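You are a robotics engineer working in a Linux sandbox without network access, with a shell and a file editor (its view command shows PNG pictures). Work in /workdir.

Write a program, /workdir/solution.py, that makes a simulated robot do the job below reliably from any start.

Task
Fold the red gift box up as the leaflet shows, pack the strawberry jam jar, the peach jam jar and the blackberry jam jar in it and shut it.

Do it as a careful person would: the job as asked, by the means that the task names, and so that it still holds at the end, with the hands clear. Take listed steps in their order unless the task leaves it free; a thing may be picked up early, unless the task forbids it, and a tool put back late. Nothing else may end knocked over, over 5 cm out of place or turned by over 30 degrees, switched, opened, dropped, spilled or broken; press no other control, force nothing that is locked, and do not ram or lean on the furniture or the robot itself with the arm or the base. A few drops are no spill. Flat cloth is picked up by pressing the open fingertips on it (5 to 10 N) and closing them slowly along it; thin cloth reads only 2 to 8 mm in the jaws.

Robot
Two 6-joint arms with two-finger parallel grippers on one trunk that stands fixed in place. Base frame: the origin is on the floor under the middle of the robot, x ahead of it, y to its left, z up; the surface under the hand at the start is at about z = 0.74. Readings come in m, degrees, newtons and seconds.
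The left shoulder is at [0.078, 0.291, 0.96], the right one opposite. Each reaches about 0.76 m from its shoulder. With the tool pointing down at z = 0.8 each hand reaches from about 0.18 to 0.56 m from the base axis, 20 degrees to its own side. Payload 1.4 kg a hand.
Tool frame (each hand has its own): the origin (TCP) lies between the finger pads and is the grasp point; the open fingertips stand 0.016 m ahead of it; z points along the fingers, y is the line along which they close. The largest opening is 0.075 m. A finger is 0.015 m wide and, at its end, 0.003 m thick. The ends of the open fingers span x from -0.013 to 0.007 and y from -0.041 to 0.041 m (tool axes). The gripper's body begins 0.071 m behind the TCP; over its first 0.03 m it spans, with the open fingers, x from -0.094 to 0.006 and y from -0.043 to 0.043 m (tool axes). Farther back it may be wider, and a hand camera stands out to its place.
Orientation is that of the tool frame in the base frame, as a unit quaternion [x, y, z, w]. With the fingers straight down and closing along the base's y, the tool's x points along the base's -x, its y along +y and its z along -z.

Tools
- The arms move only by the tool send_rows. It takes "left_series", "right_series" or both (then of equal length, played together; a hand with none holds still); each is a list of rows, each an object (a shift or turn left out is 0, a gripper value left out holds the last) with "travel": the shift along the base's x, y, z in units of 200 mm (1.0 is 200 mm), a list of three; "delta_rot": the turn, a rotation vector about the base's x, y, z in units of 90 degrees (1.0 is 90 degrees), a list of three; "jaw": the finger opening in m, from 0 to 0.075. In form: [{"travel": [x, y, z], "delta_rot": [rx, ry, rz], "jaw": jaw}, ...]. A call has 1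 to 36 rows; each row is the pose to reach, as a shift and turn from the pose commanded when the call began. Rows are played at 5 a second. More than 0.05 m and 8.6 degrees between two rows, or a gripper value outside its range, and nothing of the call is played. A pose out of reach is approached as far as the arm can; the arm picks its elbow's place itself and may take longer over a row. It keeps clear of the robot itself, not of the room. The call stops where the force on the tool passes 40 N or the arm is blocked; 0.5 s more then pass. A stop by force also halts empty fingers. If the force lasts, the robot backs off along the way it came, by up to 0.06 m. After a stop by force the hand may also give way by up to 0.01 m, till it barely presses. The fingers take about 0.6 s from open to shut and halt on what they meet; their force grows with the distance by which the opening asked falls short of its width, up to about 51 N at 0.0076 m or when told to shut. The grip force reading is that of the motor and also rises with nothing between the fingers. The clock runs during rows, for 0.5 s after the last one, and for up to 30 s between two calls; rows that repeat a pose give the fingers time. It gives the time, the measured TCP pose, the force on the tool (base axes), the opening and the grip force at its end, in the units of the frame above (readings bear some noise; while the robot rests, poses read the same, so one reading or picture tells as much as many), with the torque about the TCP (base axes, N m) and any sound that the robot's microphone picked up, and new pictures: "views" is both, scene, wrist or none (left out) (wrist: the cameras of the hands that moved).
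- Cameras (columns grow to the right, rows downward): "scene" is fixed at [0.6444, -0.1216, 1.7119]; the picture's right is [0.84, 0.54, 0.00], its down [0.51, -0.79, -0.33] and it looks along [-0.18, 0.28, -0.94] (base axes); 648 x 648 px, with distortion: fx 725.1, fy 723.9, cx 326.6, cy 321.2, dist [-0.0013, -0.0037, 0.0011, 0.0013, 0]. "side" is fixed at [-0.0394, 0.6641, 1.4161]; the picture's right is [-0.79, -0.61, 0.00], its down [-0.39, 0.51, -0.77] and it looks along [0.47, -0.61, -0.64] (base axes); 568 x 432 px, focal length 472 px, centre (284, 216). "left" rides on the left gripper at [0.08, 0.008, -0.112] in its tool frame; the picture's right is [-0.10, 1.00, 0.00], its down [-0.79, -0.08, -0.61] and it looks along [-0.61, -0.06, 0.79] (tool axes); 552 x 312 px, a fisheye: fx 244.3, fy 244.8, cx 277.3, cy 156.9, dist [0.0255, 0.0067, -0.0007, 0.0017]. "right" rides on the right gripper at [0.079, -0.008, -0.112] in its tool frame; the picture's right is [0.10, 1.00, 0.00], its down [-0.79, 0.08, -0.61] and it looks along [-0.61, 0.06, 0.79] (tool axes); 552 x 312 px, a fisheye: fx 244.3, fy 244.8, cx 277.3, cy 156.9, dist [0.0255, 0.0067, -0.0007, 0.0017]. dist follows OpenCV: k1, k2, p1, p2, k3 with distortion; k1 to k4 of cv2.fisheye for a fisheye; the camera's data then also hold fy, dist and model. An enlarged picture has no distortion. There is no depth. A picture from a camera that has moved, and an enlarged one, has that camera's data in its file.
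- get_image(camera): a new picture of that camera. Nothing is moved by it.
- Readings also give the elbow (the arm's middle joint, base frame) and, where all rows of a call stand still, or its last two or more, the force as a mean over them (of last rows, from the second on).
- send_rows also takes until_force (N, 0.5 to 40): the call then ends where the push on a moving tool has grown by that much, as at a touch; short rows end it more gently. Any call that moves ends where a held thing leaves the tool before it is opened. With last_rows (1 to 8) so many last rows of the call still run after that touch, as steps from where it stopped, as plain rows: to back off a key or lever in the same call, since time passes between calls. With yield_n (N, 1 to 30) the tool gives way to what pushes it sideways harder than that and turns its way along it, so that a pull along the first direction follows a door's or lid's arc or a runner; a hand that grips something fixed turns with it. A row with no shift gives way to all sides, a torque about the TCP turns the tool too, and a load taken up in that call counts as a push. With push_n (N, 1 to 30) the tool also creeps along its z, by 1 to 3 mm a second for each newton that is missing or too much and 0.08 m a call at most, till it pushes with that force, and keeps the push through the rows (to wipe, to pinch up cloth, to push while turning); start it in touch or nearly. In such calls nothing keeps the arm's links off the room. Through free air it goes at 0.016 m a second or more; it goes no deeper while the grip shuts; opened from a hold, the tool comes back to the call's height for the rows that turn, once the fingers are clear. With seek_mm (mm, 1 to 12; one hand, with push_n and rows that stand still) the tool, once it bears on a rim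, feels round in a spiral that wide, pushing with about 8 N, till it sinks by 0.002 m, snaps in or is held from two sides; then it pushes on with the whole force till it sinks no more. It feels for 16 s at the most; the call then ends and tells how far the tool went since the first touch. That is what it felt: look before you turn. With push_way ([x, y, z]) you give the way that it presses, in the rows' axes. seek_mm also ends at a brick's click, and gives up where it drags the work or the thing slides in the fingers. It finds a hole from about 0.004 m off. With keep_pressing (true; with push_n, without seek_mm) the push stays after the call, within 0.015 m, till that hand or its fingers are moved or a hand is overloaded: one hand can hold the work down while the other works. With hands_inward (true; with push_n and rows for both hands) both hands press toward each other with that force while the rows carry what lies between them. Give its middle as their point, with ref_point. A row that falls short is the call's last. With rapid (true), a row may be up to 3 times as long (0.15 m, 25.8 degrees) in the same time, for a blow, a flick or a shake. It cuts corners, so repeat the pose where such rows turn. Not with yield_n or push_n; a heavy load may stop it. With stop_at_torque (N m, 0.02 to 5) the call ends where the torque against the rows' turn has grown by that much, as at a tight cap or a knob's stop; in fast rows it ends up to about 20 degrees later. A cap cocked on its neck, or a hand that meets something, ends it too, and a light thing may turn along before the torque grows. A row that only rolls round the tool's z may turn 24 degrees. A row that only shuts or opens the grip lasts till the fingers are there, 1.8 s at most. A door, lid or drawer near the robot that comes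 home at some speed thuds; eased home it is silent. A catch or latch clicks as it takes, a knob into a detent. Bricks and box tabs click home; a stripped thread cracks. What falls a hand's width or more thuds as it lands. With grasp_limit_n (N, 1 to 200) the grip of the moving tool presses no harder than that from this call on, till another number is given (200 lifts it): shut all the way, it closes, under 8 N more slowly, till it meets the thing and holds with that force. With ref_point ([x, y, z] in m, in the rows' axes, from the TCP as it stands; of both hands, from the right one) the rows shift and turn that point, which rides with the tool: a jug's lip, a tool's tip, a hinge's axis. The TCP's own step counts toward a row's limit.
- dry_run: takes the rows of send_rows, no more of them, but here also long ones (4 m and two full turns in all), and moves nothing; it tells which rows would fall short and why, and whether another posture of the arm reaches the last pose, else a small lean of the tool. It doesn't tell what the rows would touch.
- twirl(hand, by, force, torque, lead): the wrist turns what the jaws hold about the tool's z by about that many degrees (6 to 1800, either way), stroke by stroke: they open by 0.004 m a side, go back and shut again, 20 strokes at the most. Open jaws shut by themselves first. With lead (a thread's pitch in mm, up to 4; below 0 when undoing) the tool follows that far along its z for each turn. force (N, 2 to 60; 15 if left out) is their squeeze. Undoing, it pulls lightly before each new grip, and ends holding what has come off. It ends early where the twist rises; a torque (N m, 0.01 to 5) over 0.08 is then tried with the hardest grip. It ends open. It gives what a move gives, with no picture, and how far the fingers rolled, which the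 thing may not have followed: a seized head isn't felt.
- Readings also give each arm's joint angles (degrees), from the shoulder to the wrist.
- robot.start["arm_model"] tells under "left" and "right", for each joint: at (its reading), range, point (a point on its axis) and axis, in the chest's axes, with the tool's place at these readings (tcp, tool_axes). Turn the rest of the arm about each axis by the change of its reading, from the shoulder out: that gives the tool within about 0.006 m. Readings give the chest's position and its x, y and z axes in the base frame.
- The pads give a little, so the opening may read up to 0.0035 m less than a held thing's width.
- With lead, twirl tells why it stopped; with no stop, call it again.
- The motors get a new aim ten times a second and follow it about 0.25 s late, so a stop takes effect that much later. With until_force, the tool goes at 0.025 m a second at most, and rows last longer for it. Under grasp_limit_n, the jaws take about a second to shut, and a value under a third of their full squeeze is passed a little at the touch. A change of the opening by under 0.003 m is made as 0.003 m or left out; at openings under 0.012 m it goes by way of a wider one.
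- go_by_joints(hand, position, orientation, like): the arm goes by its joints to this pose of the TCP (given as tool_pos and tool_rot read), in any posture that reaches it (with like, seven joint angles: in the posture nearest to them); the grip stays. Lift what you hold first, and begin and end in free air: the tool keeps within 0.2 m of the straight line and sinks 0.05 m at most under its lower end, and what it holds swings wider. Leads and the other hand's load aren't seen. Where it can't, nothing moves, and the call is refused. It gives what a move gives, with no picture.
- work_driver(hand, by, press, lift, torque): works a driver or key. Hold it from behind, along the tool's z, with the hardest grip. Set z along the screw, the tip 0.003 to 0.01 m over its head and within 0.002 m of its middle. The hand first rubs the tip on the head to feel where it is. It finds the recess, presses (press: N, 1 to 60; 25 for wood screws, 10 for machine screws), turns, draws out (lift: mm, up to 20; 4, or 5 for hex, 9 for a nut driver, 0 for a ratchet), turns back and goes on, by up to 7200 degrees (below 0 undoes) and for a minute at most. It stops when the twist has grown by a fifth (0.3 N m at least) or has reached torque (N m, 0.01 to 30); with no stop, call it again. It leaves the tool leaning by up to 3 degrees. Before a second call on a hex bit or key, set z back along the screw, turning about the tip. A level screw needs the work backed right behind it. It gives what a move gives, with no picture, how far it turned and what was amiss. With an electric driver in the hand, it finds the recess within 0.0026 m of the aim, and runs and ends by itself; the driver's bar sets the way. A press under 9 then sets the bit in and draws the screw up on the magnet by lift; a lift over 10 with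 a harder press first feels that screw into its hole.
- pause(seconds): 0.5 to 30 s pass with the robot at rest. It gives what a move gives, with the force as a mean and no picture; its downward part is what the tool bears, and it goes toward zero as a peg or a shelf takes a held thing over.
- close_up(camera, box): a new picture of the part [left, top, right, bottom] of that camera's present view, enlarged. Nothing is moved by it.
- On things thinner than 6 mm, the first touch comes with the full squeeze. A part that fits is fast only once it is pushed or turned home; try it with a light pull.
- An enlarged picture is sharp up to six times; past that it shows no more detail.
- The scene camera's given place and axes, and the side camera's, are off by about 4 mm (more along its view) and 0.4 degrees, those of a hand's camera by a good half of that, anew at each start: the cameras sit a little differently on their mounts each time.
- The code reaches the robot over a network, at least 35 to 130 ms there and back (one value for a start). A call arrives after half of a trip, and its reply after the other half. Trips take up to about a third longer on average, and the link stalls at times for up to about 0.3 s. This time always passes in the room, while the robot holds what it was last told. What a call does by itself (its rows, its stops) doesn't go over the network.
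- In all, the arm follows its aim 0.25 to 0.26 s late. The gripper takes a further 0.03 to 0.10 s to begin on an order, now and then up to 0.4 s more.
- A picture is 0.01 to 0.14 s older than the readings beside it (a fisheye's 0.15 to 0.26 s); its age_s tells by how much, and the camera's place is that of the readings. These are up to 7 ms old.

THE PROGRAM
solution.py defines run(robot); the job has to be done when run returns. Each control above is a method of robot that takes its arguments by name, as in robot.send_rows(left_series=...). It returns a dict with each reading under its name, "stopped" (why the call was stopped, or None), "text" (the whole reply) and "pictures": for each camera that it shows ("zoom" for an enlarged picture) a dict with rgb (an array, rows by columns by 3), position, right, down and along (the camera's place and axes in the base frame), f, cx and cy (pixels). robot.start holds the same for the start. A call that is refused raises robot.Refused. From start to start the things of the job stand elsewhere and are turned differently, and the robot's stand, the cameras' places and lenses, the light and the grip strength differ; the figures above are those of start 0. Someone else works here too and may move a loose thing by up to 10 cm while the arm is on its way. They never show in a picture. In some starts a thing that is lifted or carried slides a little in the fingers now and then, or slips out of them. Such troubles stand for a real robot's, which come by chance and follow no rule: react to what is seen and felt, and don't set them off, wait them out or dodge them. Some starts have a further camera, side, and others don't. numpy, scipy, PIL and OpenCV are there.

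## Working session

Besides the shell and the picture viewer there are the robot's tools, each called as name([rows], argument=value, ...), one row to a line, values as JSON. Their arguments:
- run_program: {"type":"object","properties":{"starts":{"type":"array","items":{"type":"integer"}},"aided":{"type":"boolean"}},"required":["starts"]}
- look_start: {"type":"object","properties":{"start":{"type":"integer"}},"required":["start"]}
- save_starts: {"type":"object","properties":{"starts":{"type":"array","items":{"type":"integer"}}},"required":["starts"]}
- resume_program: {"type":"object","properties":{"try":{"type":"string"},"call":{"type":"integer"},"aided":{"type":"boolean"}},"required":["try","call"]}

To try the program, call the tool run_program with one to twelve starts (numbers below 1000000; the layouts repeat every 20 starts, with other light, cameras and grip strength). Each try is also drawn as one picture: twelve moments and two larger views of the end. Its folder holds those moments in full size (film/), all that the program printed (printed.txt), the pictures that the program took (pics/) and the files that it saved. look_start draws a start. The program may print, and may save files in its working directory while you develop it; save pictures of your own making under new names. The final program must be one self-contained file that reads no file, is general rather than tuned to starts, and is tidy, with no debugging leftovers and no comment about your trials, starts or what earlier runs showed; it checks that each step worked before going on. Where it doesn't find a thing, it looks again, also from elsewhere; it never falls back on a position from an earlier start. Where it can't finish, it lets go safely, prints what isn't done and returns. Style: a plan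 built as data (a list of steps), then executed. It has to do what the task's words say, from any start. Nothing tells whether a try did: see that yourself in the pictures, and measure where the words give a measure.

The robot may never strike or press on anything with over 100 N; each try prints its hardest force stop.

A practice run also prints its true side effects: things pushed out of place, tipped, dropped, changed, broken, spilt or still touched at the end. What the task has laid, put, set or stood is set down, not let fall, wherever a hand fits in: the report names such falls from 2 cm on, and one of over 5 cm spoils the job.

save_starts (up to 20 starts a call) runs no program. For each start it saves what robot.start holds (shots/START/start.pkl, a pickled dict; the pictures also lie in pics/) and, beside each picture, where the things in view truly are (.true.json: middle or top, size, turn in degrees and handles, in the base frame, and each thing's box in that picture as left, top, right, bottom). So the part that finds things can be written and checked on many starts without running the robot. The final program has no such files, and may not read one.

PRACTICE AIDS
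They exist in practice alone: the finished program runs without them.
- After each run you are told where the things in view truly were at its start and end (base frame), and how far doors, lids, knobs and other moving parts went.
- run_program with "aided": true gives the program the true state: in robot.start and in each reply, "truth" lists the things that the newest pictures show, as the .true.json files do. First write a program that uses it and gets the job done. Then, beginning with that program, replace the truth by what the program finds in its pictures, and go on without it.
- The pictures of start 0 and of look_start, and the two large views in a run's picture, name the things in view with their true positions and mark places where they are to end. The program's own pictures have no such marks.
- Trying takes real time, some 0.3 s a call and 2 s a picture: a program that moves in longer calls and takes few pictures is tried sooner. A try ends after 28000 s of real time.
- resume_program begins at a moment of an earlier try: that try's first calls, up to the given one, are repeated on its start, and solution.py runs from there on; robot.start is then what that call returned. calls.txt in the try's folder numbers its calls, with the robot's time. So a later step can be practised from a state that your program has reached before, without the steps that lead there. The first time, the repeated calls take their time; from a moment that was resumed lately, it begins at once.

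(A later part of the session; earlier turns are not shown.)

```bash
cd /workdir; cat src/e_rig.py src/f_room.py; cat dev/dry3.py; cat dev/mk.sh
```

```text
# ---------------------------------------------------------------- moving

Aim = namedtuple('Aim', 'T push jaw', defaults=(FREE, None))


def lean(toward, tilt, camera):
    """Tool axes: the fingers point down, tilted toward a level direction; the camera's side is given."""
    x = unit([camera[0], camera[1], 0])
    return rot(np.cross(unit([toward[0], toward[1], 0]), Z), tilt) @ np.c_[x, np.cross(-Z, x), -Z]


def at(place, R, point=TIP, force=None, jaw=None):
    """The aim that puts a point of the tool at a place, pushing there with a force."""
    push = FREE if force is None else np.r_[force, np.cross(R @ point, force) / 1000]
    return Aim(pose(R, place - R @ point), push, jaw)


def fingertip(R, toward, gap, corner=0):
    """The end of the pad of the finger that lies toward a direction."""
    return TIP + [corner, np.sign(R[:, 1] @ toward) * gap / 2, 0]


def placed(B, aim):
    return Aim(B @ aim.T, (aim.push.reshape(2, 3) @ B[:3, :3].T).ravel(), aim.jaw)


def backed(aim, distance):
    """The same aim, drawn back along the fingers and without its push."""
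    return Aim(aim.T @ shift(0, 0, -distance), FREE, aim.jaw)


def raised(aim, height):
    return Aim(shift(0, 0, height) @ aim.T, FREE, aim.jaw)


class Rig:
    """Both arms, and the calls that move them."""

    def __init__(self, robot):
        self.robot = robot
        self.arms = {side: Arm(robot.start, side) for side in HANDS}
        self.clicks = 0
        self.adrift = set()     # the hands whose commanded pose is known only roughly

    def move(self, hand, aims, speed=20, spin=5, rest=2, **options):
        """Take the tool through the aims on straight lines, by at most speed mm and spin degrees a row."""
        arm, rows = self.arms[hand], []
        last, row = Aim(arm.aim, arm.row.push, arm.row.jaw), arm.row
        for aim in aims:
            aim = aim._replace(jaw=last.jaw if aim.jaw is None else aim.jaw)
            distance, angle = apart(last.T, aim.T)
            count = int(np.ceil(max(distance / speed, angle / spin, norm((aim.push - last.push)[:3]) / 2.5,
                                    abs(aim.jaw - last.jaw) / max(speed, 5), 0.1)))
            steps = np.arange(1, count + 1.0)
            if rest and aim.T is aims[-1].T and distance > 8 * count:
                steps = np.insert(steps, -1, count - 0.25)
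            for t in steps / count:
                push = last.push + t * (aim.push - last.push)
                q = arm.solve(blend(last.T, aim.T, t), row.q, row.way, push)
                way = np.clip(row.way + (q - row.q) / 0.12, -1, 1)
                jaw = last.jaw + t * (aim.jaw - last.jaw)
                row = arm.make_row(q, way, push, jaw if aim.jaw or jaw > LEAST_SHUT else 0)
                rows.append(row)
            last = aim
        return self.play({hand: rows + [row] * rest}, **options)

    def swing(self, routes, jaw=None, rest=2, **options):
        """Take free arms through postures, joint by joint; the fingers go to jaw at the end."""
        plans = {}
        for hand, route in routes.items():
            arm = self.arms[hand]
            if hand in self.adrift:
                self.anchor(hand)
            arm.bias, row, plans[hand] = np.zeros(6), arm.row, []
            for goal in route:
                for q in np.linspace(row.q, goal, int(abs(goal - row.q).max() / 6.5) + 2)[1:]:
                    way = np.clip(row.way + (q - row.q) / 0.12, -1, 1)
                    row = arm.make_row(q, way, FREE, row.jaw)
                    plans[hand].append(row)
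                plans[hand].append(row)
            plans[hand].append(row if jaw is None else row._replace(jaw=jaw))
        count = max(map(len, plans.values())) + rest - 2
        return self.play({hand: rows + rows[-1:] * (count - len(rows)) for hand, rows in plans.items()}, **options)

    def grip(self, hand, jaw, force=200, rows=4):
        """Move the fingers alone; gives the opening at which they end."""
        arm = self.arms[hand]
        self.play({hand: [arm.row._replace(jaw=jaw)] * rows}, grasp_limit_n=force)
        return arm.gap

    def settle(self, hand, tolerance=2.5, limit=1):
        """Nudge an arm until its fingertips are where they are aimed, by at most limit degrees a joint."""
        arm = self.arms[hand]
        for _ in range(3):
            if norm(apply(arm.now, TIP) - apply(arm.aim, TIP)) < tolerance:
                break
            row, miss = arm.row, arm.row.q - arm.q
            off = abs(miss) > 0.2
            arm.bias = np.clip(arm.bias + (miss - 0.15 * np.sign(miss)) * (off & (miss * row.way > 0)), -limit, limit)
            self.play({hand: [arm.make_row(row.q, np.where(off, np.sign(miss), row.way), row.push, row.jaw)] * 2})

    def anchor(self, hand):
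        """Rows count from the pose last commanded, which a stop leaves unknown: command a known one."""
        arm = self.arms[hand]
        T, like = arm.row.command, np.zeros(7)
        like[JOINTS] = arm.q
        try:
            arm.read(self.robot.go_by_joints(hand=hand, position=list(T[:3, 3] / 1000), like=list(like),
                                             orientation=list(Rotation.from_matrix(T[:3, :3]).as_quat())))
            self.adrift.discard(hand)
        except self.robot.Refused:
            pass

    def play(self, plans, slips=3, **options):
        """Send the hands' rows, in as many calls as it takes; go on after a stop for card shifting in the fingers."""
        queue, commands = [], {hand: self.arms[hand].row.command for hand in plans}
        for rows in zip(*plans.values()):
            rows = dict(zip(plans, rows))
            count = int(max(max(np.divide(apart(commands[h], rows[h].command), (46, 8.2))) for h in rows)) + 1
            queue += [{h: row._replace(command=blend(commands[h], row.command, k / count)) for h, row in rows.items()}
                      for k in range(1, count + 1)]
            commands = {h: row.command for h, row in rows.items()}
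        while queue:
            batch = queue[:36]
            series = {hand + '_series': [self.order(hand, rows[hand]) for rows in batch] for hand in plans}
            reply = self.robot.send_rows(**series, **options)
            for arm in self.arms.values():
                arm.read(reply)
            for hand, row in batch[-1].items():
                self.arms[hand].row = row
            self.clicks += 'click' in str(reply.get('heard'))
            stop = reply['stopped'] or next((key for key in reply if 'out of reach' in key), None)
            if not stop:
                queue = queue[36:]
                continue
            for hand in HANDS if reply['stopped'] else plans:
                arm = self.arms[hand]
                before, arm.row = arm.row, Row(read_pose(reply, hand), arm.q, np.zeros(6), FREE, arm.row.jaw)
                self.adrift.add(hand)
                if hand not in plans and before.push.any() and slips:
                    self.play({hand: [before] * 2}, 0)
            if 'left the tool' not in stop or not slips:
                raise Trouble(stop)
            done = int(''.join(filter(str.isdigit, stop.split('row')[-1][:4])) or 1)
            rest = queue[min(done, len(batch)) - 1:]
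            return self.play({hand: [rows[hand] for rows in rest] for hand in plans}, slips - 1, **options)

    def order(self, hand, row):
        start = self.arms[hand].row.command
        return {'travel': list((row.command[:3, 3] - start[:3, 3]) / 200),
                'delta_rot': list(turn_of(row.command[:3, :3] @ start[:3, :3].T) / 90),
                'jaw': float(row.jaw) / 1000}


# ---------------------------------------------------------------- the room

class Room:
    """The table's front edge, the loose jars, and how far each spot is from something low or tall."""
    CELL = 5
    XS, YS = np.arange(100, 860, CELL), np.arange(-700, 800, CELL)
    LOW, TALL = TABLE + 14, TABLE + 230

    def __init__(self):
        self.edge, self.jars = 0.0, {}
        self.taken = self.low = np.zeros((len(self.XS), len(self.YS)), bool)
        self.measure()

    def survey(self, view, known):
        """Map what is neither bare table nor among the known pixels; the tray is what lies under the jars."""
        def mapped(image):
            return view.from_above(image, self.XS, self.YS, TABLE) > 0.5
        buff = is_buff(view.rgb)
        warm, yellow, green = (c / np.median(c[buff]) for c in (hues(view.rgb)[0] + 1, hues(view.rgb)[1], view.rgb[..., 1]))
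        bare = mapped(buff & (warm < 1.085) & (yellow > 0.62) & (green > 0.5))
        seen = mapped(np.ones(buff.shape)) & ~mapped(known)
        ahead = abs(self.YS) < 450
        share = (bare & seen)[:, ahead].sum(1) / (seen[:, ahead].sum(1) + 5)
        self.edge = self.XS[np.argmax(share > 0.5)]
        taken = (seen & ~bare & (self.XS[:, None] > self.edge + 10)).astype('u1')
        taken = cv2.morphologyEx(taken, cv2.MORPH_CLOSE, np.ones((5, 5)))
        self.taken = cv2.morphologyEx(taken, cv2.MORPH_OPEN, np.ones((4, 4))) > 0
        cells = np.stack(np.meshgrid(self.XS, self.YS, indexing='ij'), -1)
        self.low = np.any([norm(cells - jar[:2], axis=2) < 115 for jar in self.jars.values()], axis=0)
        self.measure()

    def measure(self):
        self.spaces = [np.minimum(cv2.distanceTransform((~(self.taken & kind)).astype('u1'), cv2.DIST_L2, 5), 99)
                       * self.CELL for kind in (self.low, ~self.low)]

    def clearance(self, points):
        """Each point's distance from the things on the table."""
        i, j = (np.clip(np.round((points[..., k] - axis[0]) / self.CELL), 0, len(axis) - 1).astype(int)
                for k, axis in enumerate((self.XS, self.YS)))
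        things = [(space[i, j], top) for space, top in zip(self.spaces, (self.LOW, self.TALL))]
        things += [(norm(points[..., :2] - top[:2], axis=-1) - JAR_WIDTH / 2, top[2]) for top in self.jars.values()]
        return np.min([np.hypot(np.maximum(beside, 0), np.maximum(points[..., 2] - top, 0))
                       for beside, top in things], axis=0)


class Space:
    """What one arm has to keep clear of."""

    def __init__(self, job, hand):
        self.job, self.arm, other = job, job.arms[hand], job.arms[OTHER[hand]]
        box = np.zeros((1, 3)) if job.B is None else surface(job.angles, job.B)
        self.obstacles = list(zip(map(cKDTree, (*other.body(other.q, other.gap), box)), (18, 18 + LINK_RADIUS, CARD / 2)))

    def from_other_arm(self, q, gap):
        return min(tree.query(points)[0].min() - radius - thickness
                   for points, radius in zip(self.arm.body(q, gap), (0, LINK_RADIUS))
                   for tree, thickness in self.obstacles[:2])

    def clearance(self, q, gap):
        hand, links = self.arm.body(q, gap)
        found = [hand[:, 2].min() - TABLE, self.job.from_trunk(self.arm.side, q, gap) + 8]
        for points, radius in ((hand, 0), (links, LINK_RADIUS)):
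            found.append(self.job.room.clearance(points).min() - radius)
            for tree, thickness in self.obstacles:
                near = tree.query(points, distance_upper_bound=radius + thickness + 30)[0].min()
                found.append(near - radius - thickness)
        return min(found)

    def route(self, start, goal, gap):
        """Postures that lead from start to goal, with straight joint moves between them."""
        chain, stops = self.arm.chain, [start, goal]
        for q in (start, goal):
            T = chain.tool(q)
            level = (T[:3, 3] - chain.points[0]) * [1, 1, 0]
            upright = pose(lean(X, 0, -level), T[:3, 3])
            home = (np.array([330, chain.points[0, 1] * 1.25, 1000]) - T[:3, 3])
            for back, move, straighten in ((45, 0 * Z, 0), (0, 50 * Z, 0), (50, 60 * Z, 0), (110, 20 * Z, 0),
                                           (0, 130 * Z, 0.3), (40, 170 * Z, 0.6), (0, home, 0), (0, home, 1)):
                stops.append(chain.posture(shift(move) @ blend(T, upright, straighten) @ shift(0, 0, -back)))
        for t, up in product((0.3, 0.7), (0, 70)):
            stops.append(chain.posture(shift(0, 0, up) @ blend(chain.tool(start), chain.tool(goal), t)))
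        stops = np.array(stops[:2] + [q for q in stops[2:] if chain.margin(q) > 3])
        at_ends = np.array([self.clearance(q, gap) for q in (start, goal)]) - 2
        weight = np.array([8, 8, 6, 4, 4, 1.5])     # about how many mm the hand goes for a degree of each joint

        def is_free(a, b, slack):
            way = np.linspace(a, b, int(norm((b - a) * weight) / 18) + 2)
            needed = np.minimum(14, (at_ends + 0.12 * cdist(way * weight, stops[:2] * weight)).min(1)) - slack
            return all(self.clearance(way[k], gap) > needed[k] for k in np.argsort(np.arange(len(way)) % 4))
        for slack in (0, 4, 9):
            costs, free = cdist(stops, stops, 'chebyshev') + 10, set()
            while (before := dijkstra(costs, indices=0, return_predecessors=True)[1])[1] >= 0:
                path = [1]
                while path[0]:
                    path.insert(0, before[path[0]])
                for leg in zip(path, path[1:]):
                    if leg not in free and not is_free(*stops[list(leg)], slack):
                        costs[leg] = np.inf
                        break
                    free.add(leg)
                else:
                    return stops[path[1:]]
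        raise Trouble(f'no free way for the {self.arm.side} arm')


# offline dry run on an ideal robot.  usage: [S=start] dry3.py [state clock]
import sys,os,glob,time
os.chdir('/tmp'); exec(open('/workdir/solution.py').read())
N=os.environ.get('S','10'); L=pickle.load(open(f'/workdir/runs/066_start{N}/log.pkl','rb')); st=L['start']
import json; st['truth']=[t for f in glob.glob(f'/workdir/shots/{N}/pics/*.true.json') for t in json.load(open(f))['things'] if 'now' not in t]
if len(sys.argv)>1:
    F=sorted(glob.glob('/workdir/dev/state/n%s*pkl'%sys.argv[1]),key=os.path.getmtime)[-1]; key=lambda r:F if r is st else '/tmp/dry.pkl'
else: key=lambda r:'/tmp/dry.pkl'
class Rb:
    start=st; Refused=KeyboardInterrupt; t=0.
    def send_rows(s,**k):
        s.t+=0.6+0.2*len(k.get('left_series') or k['right_series']); return dict(st,stopped=None,clock=s.t,truth=[],text='')
    def get_image(s,camera): return dict(pictures={**st['pictures'],**L['scene']['pictures']})
    def close_up(s,**k): return dict(pictures=L['zoom']['pictures'] if s.t<9 and not hasattr(s,'z') else dict(zoom=L['scene']['pictures']['scene']))
    def go_by_joints(s,**k): return dict(st,clock=s.t,truth=[])
    def pause(s,**k): return dict(st,clock=s.t,truth=[])
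Arm.read=lambda s,r:None if hasattr(s,'q') else s.__dict__.update(q=np.array(r[s.side+'_joint angles'],float)[JOINTS],gap=75,squeeze=np.nan)
snap=lambda *a,**k:None; _expect=expect; expect=lambda f,t:None if 'fingers' in t or 'roll over' in t else _expect(f,t)
W={}; PLAN[0][1:]=[]; real_look=Job.look; Job.look=lambda job:real_look(job) if job.B is None else None
real_jar=Job.look_for_jar
def jar(job,name): rb.z=1; return real_jar(job,name)
Job.look_for_jar=jar; lid0=find_lid; find_lid=lambda v,n,a,r:a if r==120 else apply(rb.job.B,[SLOTS[n],0,38]) if r==75 else lid0(v,n,a,r)
def play(self,plans,*a,**k):
    job=self.robot.job
    name='/'.join(f.function for f in [f for f in inspect.stack(0)[1:] if f.function not in ('move','play','<module>','run','main','swing','grip','perform','action')][:2][::-1]); name=str(self.robot.step)+name
    for h,rows in plans.items():
        sp=Space(job,h); arm=job.arms[h]; w=W.setdefault((name,h[0]),{})
        for row in rows[::2]:
            H,Lk=arm.body(row.q,max(row.jaw,40*('jar' in name))); d=dict(joint=arm.chain.margin(row.q),trunk=job.from_trunk(h,row.q,row.jaw),room=min(job.room.clearance(H).min(),job.room.clearance(Lk).min()-42),arms=min(t.query(P)[0].min()-a-b for t,a in zip([o[0] for o in sp.obstacles],(0,42)) for P,b in ((H,0),(Lk,42)))-20)
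            for x,v in d.items(): w[x]=min(w.get(x,999),round(v))
    r=_play(self,plans,*a,**k)
    for h in plans: a=job.arms[h]; a.q=a.row.q; a.gap=max(a.row.jaw,40 if self.robot.step==6 and h=='right' else 2.5) if a.row.jaw or 'lift_flap' not in name else 58
    self.clicks+=1; self.robot.last=st; return r
Rig.play=play; rb=Rb(); t0=time.process_time()
try: run(rb)
finally:
    for k,w in W.items():
        bad={x:v for x,v in w.items() if v<2}
        if bad: print(*k,bad,end='; ')
    print(); T=open('log.txt').read().split('\n'); print(*[b.split()[1]+b[b.index('['):].strip().replace(' ','') for a,b in zip([l for l in T if l[:2]=='##'],[l for l in T if l[:2]=='##'][1:]) if 'move the box' in a and '[' in b])
    print('sim %.0f s, cpu %.0f s'%(rb.t,time.process_time()-t0))
cd /workdir; cat src/[a-y]_*.py dev/aid.py dev/$1.py > solution.py
```

```bash
cd /workdir; sh dev/mk.sh x2; cat dev/aid.py; cat dev/x2.py; cat dev/pre.py; cat dev/st.py
```

```text
# ---- development harness: truth instead of pictures, a log of every call, saved states for resuming
import pickle, os, sys, inspect
TN={'front wall':'front','back wall':'back','lid':'lid','tuck flap':'tuck'}
for e,w in (('L','left'),('R','right')):
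    TN.update({f'{w} front ear':'front ear'+e,f'{w} back ear':'back ear'+e,f'{w} lid wing':'wing'+e,f'{w} outer wall':'outer'+e,f'{w} wall top':'top'+e,f'{w} inner wall':'inner'+e})
class Spy:
    def __init__(s,robot):
        s.r=robot; s.start=robot.start; s.Refused=robot.Refused; s.n=0; s.ang={}; s.B=None; s.jars={}; s.z=(0,0); s.clock=0; s.job=None; s.log=open('log.txt','w'); s.shown={}; s.k=0; s.step=0; s.D=None; s.fresh={}; s.see(robot.start)
    def see(s,r):
        s.clock=r.get('clock',s.clock)
        for t in r.get('truth',[]):
            n=t['name']
            if n=='red gift box': s.B0=on_table(t['centre'][0]*1e3,t['centre'][1]*1e3,t['yaw']); s.B=None if s.D is None else s.D@s.B0; s.z=(t['centre'][2]*1e3-741,t['tilt'])
            elif n[13:] in TN: s.ang[TN[n[13:]]]=t['now']; s.fresh[TN[n[13:]]]=s.n
            elif 'jam' in n and s.D is not None: s.jars[n.split()[0]]=(apply(s.D,np.array(t['centre'])*1e3+JAR_HEIGHT/2*Z),t['tilt'])
    def __getattr__(s,name):
        f=getattr(s.r,name)
        def call(**k):
            r=f(**k); s.n+=1; s.see(r); s.last=r
            odd={x:r[x] for x in r if not x.startswith(('left_','right_','chest','arm_m')) and x not in ('text','clock','pictures','truth','stops so far') and 'joints allow' not in x and r[x]}
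            if odd: s.say('   !!',str(odd)[:230])
            return r
        return call
    def say(s,*a): print(*a,file=s.log,flush=True)
    def report(s,hands):
        if any(f.function=='calibrate' for f in inspect.stack(0)): return
        job=s.job; st=[f for f in inspect.stack(0)[2:] if f.function not in ('move','play','<module>','run','main','_run_code','_run_module_as_main','swing','grip','perform','_perform','work_through','go')]
        name='/'.join(f.function for f in st[:2][::-1]); i=lambda v:','.join('%.0f'%x for x in v); out=[f'{s.n} {s.clock:.0f}s {name}']
        B=s.B if s.B is not None else job.B
        if B is not None and job.B is not None:
            for h in hands:
                a=job.arms[h]; out.append(f"{h[0]}({i(apply(inv(B)@a.now,TIP))}) e({i(B[:3,:3].T@(apply(a.now,TIP)-apply(a.aim,TIP)))}) g{a.gap:.1f}"+(f" S{s.last[h+'_grasp_force']:.0f}" if a.gap>a.row.jaw+2 else '')+(f" r({i(B[:3,:3].T@w)})" if abs(w:=turn_of(a.now[:3,:3]@a.aim[:3,:3].T)).max()>2.5 else ''))
            for k,v in s.ang.items():
                if abs(v-s.shown.get(k,0))>0.9: out.append(f'{k.replace(" ","")}={v:.0f}'); s.shown[k]=v
            d=np.r_[place_of(inv(job.B)@B),s.z]
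            if abs(d).max()>1.6: out.append('box '+i(d))
            for k,(p,t) in s.jars.items():
                if norm(p-s.shown.get(k,p))>1.5: out.append(f'{k[:5]}({i(apply(inv(B),p))})t{t}')
                if k not in s.shown or norm(p-s.shown[k])>1.5: s.shown[k]=p
        s.say(*out)
def spy_on(job):
    spy=job.robot; spy.job=job
_play=Rig.play
def play(self,plans,*a,**k):
    try: return _play(self,plans,*a,**k)
    finally: self.robot.report(list(plans))
Rig.play=play
SAVE=True
_Job=Job.__init__
def job_init(s,robot): _Job(s,robot); getattr(robot,"r",robot).job=s
Job.__init__=job_init
_Fit=Fit.__init__
def fit_init(self,views,place,angles,doubts,former): self.given=(place,dict(angles),doubts,former); _Fit(self,views,place,angles,doubts,former); Fit.last=self
Fit.__init__=fit_init
_look=Job.look
def look(job):
    spy=job.robot; n=spy.n
    try: _look(job)
    finally:
        F=Fit.last
        if spy.D is None and job.B is not None: spy.D=job.B@inv(spy.B0); spy.B=job.B
        if spy.B is not None:
            e=place_of(inv(spy.B)@F.B); bad={k:v-spy.ang.get(k,0) for k,v in F.angles.items() if spy.fresh.get(k,0)>n and abs(v-spy.ang.get(k,0))>(12 if k[:3] in ('top','inn') and 'top'+k[-1] in F.angles else 6)}
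            odd=bad or abs(e).max()>3 or F.share<.64 or spy.n-n>2
            if odd: spy.say('   LOOK',spy.n,e.round(1),'%.2f'%F.share,*[f'{k}:{spy.ang.get(k,0):.0f}{v:+.0f}' for k,v in bad.items()],'calls',spy.n-n)
            if SAVE and (odd or len(job.angles)>2): pickle.dump(dict(views=[({**v.picture,'rgb':cv2.imencode('.jpg',v.picture['rgb'],[cv2.IMWRITE_JPEG_QUALITY,97,cv2.IMWRITE_JPEG_SAMPLING_FACTOR,cv2.IMWRITE_JPEG_SAMPLING_FACTOR_444])[1]},v.T) for v in F.views],guess=F.given,masks=[np.packbits(v.evidence!=0) for v in F.views],B=spy.B,ang=dict(spy.ang),fresh=[k for k in spy.ang if spy.fresh.get(k,0)>n],jars=dict(spy.jars),step=spy.step),open('look%03d.pkl'%spy.n,'wb'))
Job.look=look
_find_lid=find_lid
def find_lid(view,name,around,reach):
    p=_find_lid(view,name,around,reach); spy=SPY[0]
    if name in spy.jars: spy.say('   LID',name,reach,view.picture.get('model'),None if p is None else (p-spy.jars[name][0]).round(1))
    return p
SPY=[None]; STOP=[]
class Halt(BaseException): pass
_perform=perform
def perform(job,step):
    spy=job.robot; spy.job=job; SPY[0]=spy; spy.step=[k for k,st in enumerate(PLAN) if any(step is x for x in st)][0]
    if any(w in step.what if isinstance(w,str) else w==spy.step for w in STOP): raise Halt
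    spy.say('##',spy.step,step.what,job.B is not None and place_of(job.B).round())
    def action(*a):
        try: step.action(*a)
        except Trouble as t:
            import traceback; where='/'.join(f'{f.name}' for f in traceback.extract_tb(t.__traceback__)[1:]); spy.say('TROUBLE',t,where); snap(job,'trouble'); raise
    _perform(job,step._replace(action=action))
    if not is_finished(job,step): spy.say('UNFINISHED',{k:round(v) for k,v in job.angles.items()})
    if spy.step>0 or 'left' in step.what: mark(job)
def go(job,first=0):
    try:
        for k in range(first,len(PLAN)):
            if left:=work_through(job,PLAN[k]): job.robot.say('GIVE UP'); return give_up(job,left[:1])
        job.robot.say('FINISHED'); print('finished')
    except Halt: pass
    finally: snap(job,'end',half=130)
def snap(job,name,camera='scene',half=190):
    spy=job.robot; spy.k+=1; v=View(spy.get_image(camera=camera)['pictures'][camera]); rgb=v.picture['rgb']
    if half and job.B is not None:
        u=v.project(apply(job.B,[0,20,50]))[0]; w=half*v.picture['f']/norm(v.T[:3,3]-job.B[:3,3]); size=np.array(rgb.shape[1::-1])-1
        rgb=spy.close_up(camera=camera,box=[int(x) for x in (*np.clip(u-w,0,size),*np.clip(u+w,0,size))])['pictures']['zoom']['rgb']
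    cv2.imwrite(f'p{spy.n:03d}_{name}_{camera}.png',rgb[...,::-1])
def key(r): return '/workdir/dev/state/n%.1f_%.0f.pkl'%(r['clock'],sum(r['left_joint angles'])+sum(r['right_joint angles']))
def pack(x):
    if isinstance(x,tuple) and hasattr(x,'_fields'): return ('NT',type(x).__name__,[pack(v) for v in x])
    if isinstance(x,dict): return {k:pack(v) for k,v in x.items()}
    return [pack(v) for v in x] if isinstance(x,list) else x
def unpack(x):
    if isinstance(x,tuple) and len(x)==3 and isinstance(x[0],str) and x[0]=='NT': return globals()[x[1]](*list(map(unpack,x[2]))[:len(globals()[x[1]]._fields)])
    if isinstance(x,dict): return {k:unpack(v) for k,v in x.items()}
    return [unpack(v) for v in x] if isinstance(x,list) else x
def mark(job,name=''):
    spy=job.robot; r=spy.pause(seconds=0.5)
    arms={h:{**a.__dict__,'chain':a.chain.__dict__} for h,a in job.arms.items()}
    d=dict(job={k:v for k,v in job.__dict__.items() if k not in ('robot','rig','room','arms','so_far_so_good')},room=job.room.__dict__,arms=arms,rig={k:v for k,v in job.rig.__dict__.items() if k not in ('robot','arms')},spy={k:getattr(spy,k) for k in 'n ang B B0 D jars shown step'.split()})
    pickle.dump(pack(d),open(key(r),'wb')); spy.say('MARK',name,spy.n,r['clock'])
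def restore(robot,file=None):
    spy=Spy(robot); d=unpack(pickle.load(open(file or key(robot.start),'rb'))); spy.__dict__.update(d['spy'])
    spy.start=pickle.load(open('/workdir/shots/10/start.pkl','rb')); job=Job(spy); job.__dict__.update(d['job']); job.room.__dict__.update(d['room']); job.rig.__dict__.update(d['rig'])
    for h,a in job.arms.items():
        x=d['arms'][h]; a.chain.__dict__.update(x.pop('chain')); a.__dict__.update(x); a.__dict__.setdefault('squeeze',0)
    spy.job=job; SPY[0]=spy; job.so_far_so_good=lambda:True; return job
def run(robot):
    go(Job(Spy(robot)))
import pickle,glob,time,sys,json,os
exec(''.join(open(f).read() for f in sorted(glob.glob('/workdir/src/[a-y]_*.py')))); exec(open('/workdir/dev/looks.py').read())
np.set_printoptions(precision=1,suppress=True,linewidth=200)
def things(k,cam='scene'): return {t['name']:t for f in glob.glob(f'/workdir/shots/{k}/pics/*{cam}.true.json') for t in json.load(open(f))['things']}
# offline: job=state(clock) restores a marked state
exec(open('/workdir/dev/pre.py').read())
_src=open('/workdir/dev/aid.py').read(); exec(_src[_src.index('def pack('):_src.index('def mark(')])
def state(clock):
    f=sorted(glob.glob('/workdir/dev/state/n%s*pkl'%clock),key=os.path.getmtime)[-1]; d=unpack(pickle.load(open(f,'rb')))
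    class R: start=pickle.load(open('/workdir/shots/10/start.pkl','rb')); Refused=KeyboardInterrupt
    job=Job(R); job.__dict__.update(d['job']); job.room.__dict__.update(d['room']); job.rig.__dict__.update(d['rig']); job.truth=d['spy']
    for h,a in job.arms.items():
        x=d['arms'][h]; a.chain.__dict__.update(x.pop('chain')); a.__dict__.update(x)
    return job
```

```bash
cd /workdir; cat src/h_survey.py src/b_arm.py
```

```text
# ---------------------------------------------------------------- getting ready

def survey(job):
    """Clear the view, find the blank and the jars, and map the table."""
    job.rig.swing({hand: [arm.chain.posture(parking(hand).T)] for hand, arm in job.arms.items()}, OPEN)
    job.B, job.scene_fix = None, np.eye(4)
    job.look()
    zoom = job.close_up(surface(FLAT, job.B))
    T, agreeing = locate_camera(zoom, job.B, (12, 6, 3, 3), [4, 4, 8, 0.4, 0.4, 0.4])
    expect(agreeing > 80, 'the blank does not have the shape in the leaflet')
    job.scene_fix = T @ inv(zoom.T)
    for name in LID_HUES:
        job.look_for_jar(name)
    view = job.view('scene')
    blank = (view.draw(frames(FLAT, job.B)) != 0).astype('u1')
    job.room.survey(view, cv2.dilate(blank, np.ones((7, 7))) | job.arms_in(view))


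def viewpoints(job, hand, count):
    """Postures, as unlike each other as may be, from which a hand's camera sees most of the blank."""
    arm, space, lens = job.arms[hand], Space(job, hand), View(job.robot.start['pictures'][hand])
    card = surface(FLAT, job.B)[::20]
    middle = (card.mean(0) + [380, 230 if hand == 'left' else 50, TABLE]) / 2
    found = []
    for u in np.random.default_rng(0).uniform(-1, 1, (300, 6)):
        aim = at(middle + u[:3] * [90, 90, 22] + 98 * Z, lean(heading(180 * u[3]), 55 * abs(u[4]),
                                                            heading(180 + 100 * u[5])), jaw=OPEN)
        pixels = lens.project(card, aim.T @ arm.mount) / lens.size
        in_sight = (abs(pixels - [0.5, 0.33]) < [0.43, 0.31]).all(1).mean() > 0.5
        if in_sight and job.ease(hand, [aim]) > 12 and space.clearance(arm.posture(aim.T), OPEN) > 28:
            found.append(arm.posture(aim.T))
    expect(len(found) >= count, f'the {hand} camera cannot be brought over the blank')
    scaled = np.array(found) * [2, 2, 2, 1, 1, 0.6]
    chosen = [norm(scaled - scaled.mean(0), axis=1).argmin()]
    while len(chosen) < count:
        chosen.append(cdist(scaled, scaled[chosen]).min(1).argmax())
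    tour = [arm.q]
    while chosen:
        chosen.sort(key=lambda k: abs(found[k] - tour[-1]).max())
        tour.append(found[chosen.pop(0)])
    return tour[1:]


def calibrate(job, hand):
    """Learn where an arm truly is, from how its camera sees the blank."""
    arm, sightings, B = job.arms[hand], [], job.B
    for q in viewpoints(job, hand, 8):
        job.rig.swing({hand: Space(job, hand).route(arm.row.q, q, OPEN)}, rest=3)
        view = job.view(hand)
        for reaches in ((30, 20, 12, 6, 3, 3), (3, 2)):
            view.T, agreeing = locate_camera(view, B, reaches, [10, 10, 10, 3.5, 3.5, 3.5])
        if agreeing > 50:
            sightings.append((arm.q, arm.row.way, view.T))
    job.park(hand)
    job.look()
    expect(apart(B, job.B)[0] < 2 and apart(B, job.B)[1] < 1, 'the blank was moved meanwhile')
    expect(len(sightings) >= 5, f'the {hand} camera hardly saw the blank')

    def misses(errors):
        cameras = [(arm.camera(q, way, errors=errors), T) for q, way, T in sightings]
        return np.hstack([np.r_[C[:3, 3] - T[:3, 3], 2 * turn_of(C[:3, :3] @ T[:3, :3].T)] for C, T in cameras])
    rough = solve_robustly(misses, ERROR_MEAN, 20.0, ERROR_SPREAD * 20, ERROR_MEAN, rounds=2)[0]
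    errors, miss, _ = solve_robustly(misses, rough, 0.7, ERROR_SPREAD, ERROR_MEAN)
    expect(np.median(abs(miss)) < 0.9, f'the pictures of the {hand} camera disagree')
    arm.errors = errors


# ---------------------------------------------------------------- turning the blank

def turned(v, angle):
    c, s = cos(angle), sin(angle)
    return np.stack([v[..., 0] * c - v[..., 1] * s, v[..., 0] * s + v[..., 1] * c], -1)


def slide(spot, way, step=15, count=12):
    """The places (x, y, yaw) that the blank goes through while it is pushed square on at a spot of its edge."""
    middle, gyration = np.array([0, 45]), 135
    lever = spot - middle
    spin = (lever[0] * way[1] - lever[1] * way[0]) / gyration ** 2
    scale = step / norm(way + spin * turned(lever, 90))
    yaws = np.degrees(spin * scale * np.arange(count + 1))
    steps = turned((way - spin * turned(middle, 90)) * scale, (yaws[1:] + yaws[:-1]) / 2)
    return np.c_[np.vstack([(0, 0), steps.cumsum(0)]), yaws]


PUSH_SPOTS, PUSH_WAYS = np.array([((e * x, y), (e * u, v)) for e in END for x, y, u, v in (
    (185, -42.1, 0, 1), (185, 42.1, 0, -1), (211, 22, -1, 0), (211, -22, -1, 0), (129.4, -66, -1, 0),
    (129.4, 66, -1, 0), (74.6, 207, -1, 0), (100, 180.1, -0.33, -0.94), (30, 245.2, 0, -1), (10, 245.2, 0, -1),
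    (28, -104.2, 0, 1), (55, -104.2, 0, 1), (82, -104.2, 0, 1))]).swapaxes(0, 1)
SLIDES = np.array([slide(*push) for push in zip(PUSH_SPOTS, PUSH_WAYS)])
HULL = polyline([*(corners := cv2.convexHull(surface(FLAT)[:, :2].astype('f4'))[:, 0]), corners[0]], 40)


def at_edge(push, step, side, off, height):
    """The shut fingertips off a spot of the edge, after so many steps of the push."""
    way, (x, y, yaw) = np.r_[PUSH_WAYS[push], 0], SLIDES[push, step]
    aim = at(np.r_[PUSH_SPOTS[push], height] - off * way, lean(way, 0, side * np.cross(way, Z)), jaw=0)
    return placed(pose(rot(Z, yaw), (x, y, 0)), aim)


def plan_push(job, goal):
    """The first of a few pushes that bring the blank nearest to the goal: (spot, steps, camera side), or None."""
    def cost(places):
        return norm((places - goal) * [1, 0.7, 2.6], axis=-1)

    def on_map(places, points):
        flat = places[..., None, :2] + turned(points, places[..., None, 2])
        return np.concatenate([flat, np.full((*flat.shape[:-1], 1), TABLE)], -1)

    def room(places):
        return np.minimum(job.room.clearance(on_map(places, HULL)).min(-1) - 12, places[..., 0] - job.room.edge - 50)
    shoulder, now = job.arms['left'].chain.points[0, :2], place_of(job.B)
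    ease = np.array([[[job.ease('left', [placed(job.B, at_edge(push, step, side, 12, height))])
                       for step, height in ((0, 50), (0, 1), (4, 1), (8, 1), (12, 1))] for side in (-1, 1)]
                     for push in range(len(SLIDES))])
    ease = np.minimum.accumulate(ease, axis=2)[..., 1 + (np.arange(13) + 3) // 4]
    floor = min(0, room(now)) - 2
    states, firsts, best = now[None], [None], (cost(now), None)
    for level in range(4):
        start = states[:, None, None]
        places = np.concatenate([start[..., :2] + turned(SLIDES[..., :2], start[..., 2]),
                                 start[..., 2:] + SLIDES[..., 2:]], -1)
        finger = on_map(places, (PUSH_SPOTS - 15 * PUSH_WAYS)[:, None, None])[..., 0, :]
        fine = (room(places) > floor) & ((finger[..., 0] > job.room.edge + 5) | (finger[..., 0] <= finger[..., :1, 0]))
        if level:
            fine &= (finger[..., 0] > 235) & (norm(finger[..., :2] - shoulder, axis=-1) < 455)
            fine &= job.room.clearance(finger) > 45
        else:
            fine &= ease.max(1) > 4
        costs = np.where(np.logical_and.accumulate(fine, -1) & (np.arange(13) > 0), cost(places), np.inf)
        kept = {}
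        for index in zip(*np.unravel_index(np.argsort(costs, None)[:2000], costs.shape)):
            if costs[index] < np.inf and len(kept) < 40:
                kept.setdefault(tuple((places[index] / [25, 25, 8]).round()), index)
        if not kept:
            break
        states = np.array([places[index] for index in kept.values()])
        firsts = [firsts[k] or (push, steps, 2 * ease[push, :, steps].argmax() - 1) for k, push, steps in kept.values()]
        best = min(best, (cost(states[0]) + 8 * (level + 1), firsts[0]), key=lambda option: option[0])
    return best[1]


def push_blank(job, goal):
    """Push the flat blank by its edges until it lies about at a place."""
    hand, height = 'left', 0.0
    job.working = hand
    for _ in range(14):
        plan = plan_push(job, goal)
        if plan is None:
            break
        push, steps, side = plan
        before = job.B
        job.travel(hand, placed(job.B, at_edge(push, 0, side, 12, 40)))
        job.look()
        if apart(before, job.B)[0] > 12:
            continue
        job.move(hand, [at_edge(push, 0, side, 12, 9)])
        job.rig.settle(hand, 4)
        job.move(hand, [at_edge(push, 0, side, 12, height - 0.5)], speed=3, rest=1)
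        job.move(hand, [at_edge(push, step, side, 3, height) for step in range(steps + 1)], speed=8, rest=3)
        job.move(hand, [at_edge(push, steps, side, 8, 3), at_edge(push, steps, side, 8, 35)], rest=0)
        x, y, yaw = SLIDES[push, steps]
        before, job.B = job.B, job.B @ pose(rot(Z, yaw), (x, y, 0))
        job.look()
        if apart(before, job.B)[0] < 0.3 * np.hypot(x, y):
            height = max(height - 0.7, -2)


# ---------------------------------------------------------------- the arms

JOINTS = [0, 1, 3, 4, 5, 6]
STIFFNESS = np.array([80, 80, 80, 10, 10, 10.0])      # of the joints, N m per radian
LINK_WEIGHTS = np.array([1.47, 0.98, 0.47, 0.4, 0.7]) * 9.81
# How far a joint trails its command: by friction, by more of it for each N m, by weight that is not made up for.
FRICTION = np.array([0.31, 0.1, 0.1, 0.6, 0.54, 0.6])
GEAR_FRICTION = np.array([0, 0.118, 0.16, 0.78, 0.9, 0.7])
DROOP = np.array([0, 0.008, 0.043, 0, 0, 0])
# What lies between a motor's reading and its link: sag per N m, free play, backlash.
SAG = np.array([0, 0.045, 0.01, 0.35, 0.2, 0.3])
PLAY = np.array([0, 0, 0, 0.15, 0.15, 0.15])
BACKLASH = np.array([0.14, 0.06, 0.02, 0.075, 0.09, 0.12])
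# The unknowns of an arm: the pose of its foot, its joints' offsets, the pose of its camera.
ERROR_MEAN = np.r_[0, 0, -1.3, 0, -0.8, 0, 0, 0.55, np.zeros(10)]
ERROR_SPREAD = np.r_[14, 6, 2, 0.25, 0.3, 0.35, 0.35, 0.15, 0.35, 2.2, 1.7, 1.6, 2.3, 1.3, 2, 0.2, 0.2, 0.2]
FREE = np.zeros(6)
TIP = np.array([0, 0, 16.0])
OPEN = 75
LINK_RADIUS = 42
LEAST_SHUT = 9.5    # the fingers may miss an order to shut that comes in small steps
MOST_GIVE = 78      # commanded much farther beyond what it presses on, an arm counts as blocked


def read_pose(reply, side):
    return pose(Rotation.from_quat(reply[side + '_tool_rot']).as_matrix(),
                np.multiply(reply[side + '_tool_pos'], 1000))


def camera_pose(picture):
    axes = np.c_[picture['right'], picture['down'], picture['along']]
    return pose(Rotation.from_matrix(axes).as_matrix(), np.multiply(picture['position'], 1000))


@lru_cache(maxsize=None)
def hand_points(gap):
    """Points on the surface of a hand, in its tool frame."""
    parts = []
    for s in (-1, 1):
        for z, y, back in (((16, -15, -32, -50, -68), (0, 0, 2, 4, 4), (-6, -38, -55, -94, -94)),
                           ((16, -10, -32, -50, -68), (2.5, 7, 18, 27, 27), (-6, -32, -55, -94, -94))):
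            for t in (0, 0.33, 0.67, 1):
                parts.append(np.c_[6 + t * (np.array(back) - 6), s * (gap / 2 + np.array(y)), z])
    rack = max(44, 65 - gap / 2)
    for z, front, back, y in ((-64, 6, -94, 44), (-86, 6, -94, 44), (-68, -5, -85, rack), (-86, -5, -85, rack)):
        parts.append([(front, y, z), (front, -y, z), (back, -y, z), (back, y, z), (front, y, z)])
    parts += [[(-44 + 29 * cos(a), 29 * sin(a), z) for z in (-86, -200)] for a in range(0, 360, 60)]
    parts.append([(-15, 0, -123), (75, 0, -123)])
    parts += [[(85 + x, y, -121 + z) for y in (-19, 19)] for x, z in ((15, 0), (-15, 0), (0, 15), (0, -15))]
    return np.vstack([polyline(part, 13) for part in parts])


class Chain:
    """The kinematics of one arm, as its motors read."""

    def __init__(self, start, side):
        model = start['arm_model'][side]
        chest = pose(np.array(start['chest axes']).T, np.multiply(start['chest position'], 1000))
        self.q0 = np.array(model['at'])[JOINTS]
        self.limits = np.array(model['range'])[JOINTS]
        self.points = apply(chest, np.array(model['point'])[JOINTS] * 1000)
        self.axes = unit(np.array(model['axis'])[JOINTS] @ chest[:3, :3].T)
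        axes = Rotation.from_matrix(chest[:3, :3] @ np.array(model['tool_axes']).T).as_matrix()
        self.T0 = pose(axes, apply(chest, np.multiply(model['tcp'], 1000)))

    def links(self, q):
        """The tool's pose and each joint's place and axis."""
        R, p, points, axes = np.eye(3), np.zeros(3), [], []
        for point, axis, angle in zip(self.points, self.axes, q - self.q0):
            points.append(R @ point + p)
            axes.append(R @ axis)
            Q = rot(axis, angle)
            p, R = p + R @ (point - Q @ point), R @ Q
        return pose(R, p) @ self.T0, np.array(points), np.array(axes)

    def tool(self, q):
        return self.links(q)[0]

    def jacobian(self, q):
        """The tool's pose and its motion (m, radians) for a radian of each joint."""
        T, points, axes = self.links(q)
        return T, np.vstack([np.cross(axes, T[:3, 3] - points).T / 1000, axes.T])

    def load(self, q, push=FREE):
        """Joint torques (N m) from the arm's weight, less those of a push by the tool."""
        T, P, axes = self.links(q)
        centres = np.array([(P[1] + P[2]) / 2, (P[2] + P[3]) / 2, (P[3] + P[4]) / 2, P[5],
                            apply(T, [-35, 0, -110])])
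        torque = np.zeros(6)
        for j in range(1, 6):
            lever = LINK_WEIGHTS[j - 1:] @ (centres[j - 1:] - P[j]) / 1000
            torque[j] = axes[j, 1] * lever[0] - axes[j, 0] * lever[1]
        return torque - self.jacobian(q)[1].T @ push if push.any() else torque

    def reach(self, G, q, rounds=30):
        """Joint angles near q that give the pose G, and by how much they miss it."""
        weight = np.array([1, 1, 1, 0.2, 0.2, 0.2])
        for _ in range(rounds):
            T, J = self.jacobian(q)
            miss = weight * np.r_[(G[:3, 3] - T[:3, 3]) / 1000, np.radians(turn_of(G[:3, :3] @ T[:3, :3].T))]
            if norm(miss) < 2e-5:
                break
            J = J * weight[:, None]
            step = np.degrees(np.linalg.solve(J.T @ J + 1e-5 * np.eye(6), J.T @ miss))
            q = np.clip(q + step * min(1, 25 / (max(abs(step)) + 1e-9)), *self.limits.T)
        return q, norm(miss) * 1000

    def posture(self, G):
        """The elbow-up joint angles for a pose, in closed form; None out of reach."""
        P, A = self.points, self.axes
        out0 = np.cross(A[1], Z)
        out0 *= np.sign(out0 @ (P[3] - P[0]))
        across0, z0, z = np.cross(Z, out0), self.T0[:3, 2], G[:3, 2]
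        wrist0 = P[5] + A[5] * ((P[4] - P[5]) @ A[5])
        wrist = apply(G @ inv(self.T0), wrist0)
        out = unit((wrist - P[0]) * [1, 1, 0])

        def plane(v, way):
            return complex(v @ way, -v[2])
        upper, fore, last = (plane(v, out0) for v in (P[2] - P[1], P[3] - P[2], wrist0 - P[3]))
        hand = plane(z, out) / (abs(plane(z, out)) + 1e-12) * abs(last)
        span = plane(wrist - P[0], out) - plane(P[1] - P[0], out0) - hand
        k = (abs(upper) ** 2 + abs(span) ** 2 - abs(fore) ** 2) / (2 * abs(upper) * abs(span))
        if abs(k) >= 1:
            return None
        elbow = span / abs(span) * abs(upper) * np.exp(-1j * np.arccos(k))
        t = np.angle([elbow / upper, (span - elbow) / fore, hand / last])
        change = np.degrees([np.arctan2(out @ across0, out @ out0), t[0], t[1] - t[0], t[2] - t[1],
                             np.arcsin(z0 @ across0) - np.arcsin(np.clip(z @ np.cross(Z, out), -1, 1)), 0])
        sign = np.sign((A * [Z, across0, across0, across0, np.cross(across0, wrist0 - P[3]), z0]).sum(1))
        change *= sign
        rest = self.tool(self.q0 + change)[:3, :3].T @ G[:3, :3]
        change[5] = sign[5] * np.degrees(np.arctan2(rest[1, 0], rest[0, 0]))
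        middle = self.limits.mean(1)
        return (self.q0 + change - middle + 180) % 360 - 180 + middle

    def margin(self, q):
        """How far a posture is from the nearest joint limit, or from an elbow that is nearly straight."""
        return -99 if q is None else min((q - self.limits[:, 0]).min(), (self.limits[:, 1] - q).min(), q[2] - 32)


Row = namedtuple('Row', 'command q way push jaw')


class Arm:
    """One arm: where its tool truly is, and what to command to get it somewhere."""

    def __init__(self, start, side):
        self.side, self.chain = side, Chain(start, side)
        self.errors = ERROR_MEAN
        self.mount = inv(read_pose(start, side)) @ camera_pose(start['pictures'][side])
        self.read(start)
        self.row = Row(read_pose(start, side), self.q, np.zeros(6), FREE, OPEN)
        self.bias, self.cargo = np.zeros(6), np.zeros((0, 3))

    def read(self, reply):
        coarse = np.array(reply[self.side + '_joint angles'], float)[JOINTS]
        self.q = self.chain.reach(read_pose(reply, self.side), coarse, 4)[0]
        self.gap = reply[self.side + '_finger_gap'] * 1000
        self.squeeze = reply[self.side + '_grasp_force']

    def true_pose(self, q, way=0.0, push=FREE, errors=None):
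        """The tool's true pose at readings q; way tells how each joint last turned."""
        e = self.errors if errors is None else errors
        load = self.chain.load(q, push)
        bent = q + e[6:12] + SAG * (load - [0, 8, 5, 0, 0, 0]) + PLAY * np.tanh(load / 0.1) - BACKLASH * way
        foot = shift(self.chain.points[0])
        return foot @ twist(e[:6]) @ inv(foot) @ self.chain.tool(bent)

    def camera(self, q, way, push=FREE, errors=None):
        e = self.errors if errors is None else errors
        return self.true_pose(q, way, push, e) @ twist(e[12:]) @ self.mount

    @property
    def now(self):
        return self.true_pose(self.q, self.row.way, self.row.push)

    @property
    def aim(self):
        return self.true_pose(self.row.q, self.row.way, self.row.push)

    def posture(self, G):
        """About the readings at which the tool truly has the pose G; None out of reach."""
        q = self.chain.posture(G @ shift(0, 0, -10))
        return q if q is None else self.chain.posture(G @ inv(self.true_pose(q)) @ self.chain.tool(q))

    def solve(self, G, q, way=0.0, push=FREE):
        """The readings near q at which the tool truly has the pose G."""
        for _ in range(3):
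            q, miss = self.chain.reach(G @ inv(self.true_pose(q, way, push)) @ self.chain.tool(q), q)
        if miss > 3:
            raise Trouble(f'out of the {self.side} arm\'s reach')
        return q

    def make_row(self, q, way, push, jaw):
        """Command beyond q by what joint friction and the wanted push take up."""
        load = self.chain.load(q, push)
        lag = way * (FRICTION + GEAR_FRICTION * abs(load)) - DROOP * load
        T, J = self.chain.jacobian(q)
        give = np.degrees(J.T @ push / STIFFNESS)
        give *= min(1, MOST_GIVE / (apart(T, self.chain.tool(q + give))[0] + 1e-9))
        return Row(self.chain.tool(q + lag + give + self.bias), q, way, push, jaw)

    def body(self, q, gap):
        """Points on the hand and what it carries, and points along the middle of the links."""
        joints = self.chain.links(q)[1]
        links = np.vstack([np.linspace(a, b, 8) for a, b in zip(joints[1:5], joints[2:6])])
        return apply(self.true_pose(q), np.vstack([hand_points(round(gap)), self.cargo])), links
```

```bash
cd /workdir; S=6 python3 dev/dry3.py 2>&1 | tail -8 | cut -c1-1500; grep -n "TROUBLE" /tmp/log.txt | head; S=1 python3 dev/dry3.py 2>&1 | tail -8 | cut -c1-1000; grep -n "TROUBLE" /tmp/log.txt | head -3
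```

```text
Could not fold the right lid wing: out of the right arm's reach.
Could not fold the right lid wing: out of the right arm's reach.
Could not fold the right lid wing: out of the right arm's reach.
Could not fold the right lid wing: out of the right arm's reach.
Not done: fold the right lid wing.
6work_through/take_jar r {'room': 0}; 
1[373.223.-4.] 2[395.160.-24.] 3[374.225.-90.] 4[384.202.-89.] 6[385.100.-90.] 7[440.130.-80.]
sim 645 s, cpu 17 s
55:TROUBLE out of the right arm's reach fold_wing/approach/travel/<lambda>/expect
59:TROUBLE out of the right arm's reach fold_wing/approach/travel/<lambda>/expect
63:TROUBLE out of the right arm's reach fold_wing/approach/travel/<lambda>/expect
67:TROUBLE out of the right arm's reach fold_wing/approach/travel/<lambda>/expect
71:TROUBLE out of the right arm's reach fold_wing/approach/travel/<lambda>/expect
Could not fold the back wall up: no free way for the right arm.
Could not fold the back wall up: no free way for the right arm.
Could not fold the back wall up: no free way for the right arm.
Could not fold the back wall up: no free way for the right arm.
Not done: fold the back wall up.

1[374.222.-4.] 2[395.160.-24.]
sim 157 s, cpu 7 s
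13:TROUBLE no free way for the right arm raise_back/approach/travel/route
17:TROUBLE no free way for the right arm raise_back/approach/travel/route
21:TROUBLE no free way for the right arm raise_back/approach/travel/route
```

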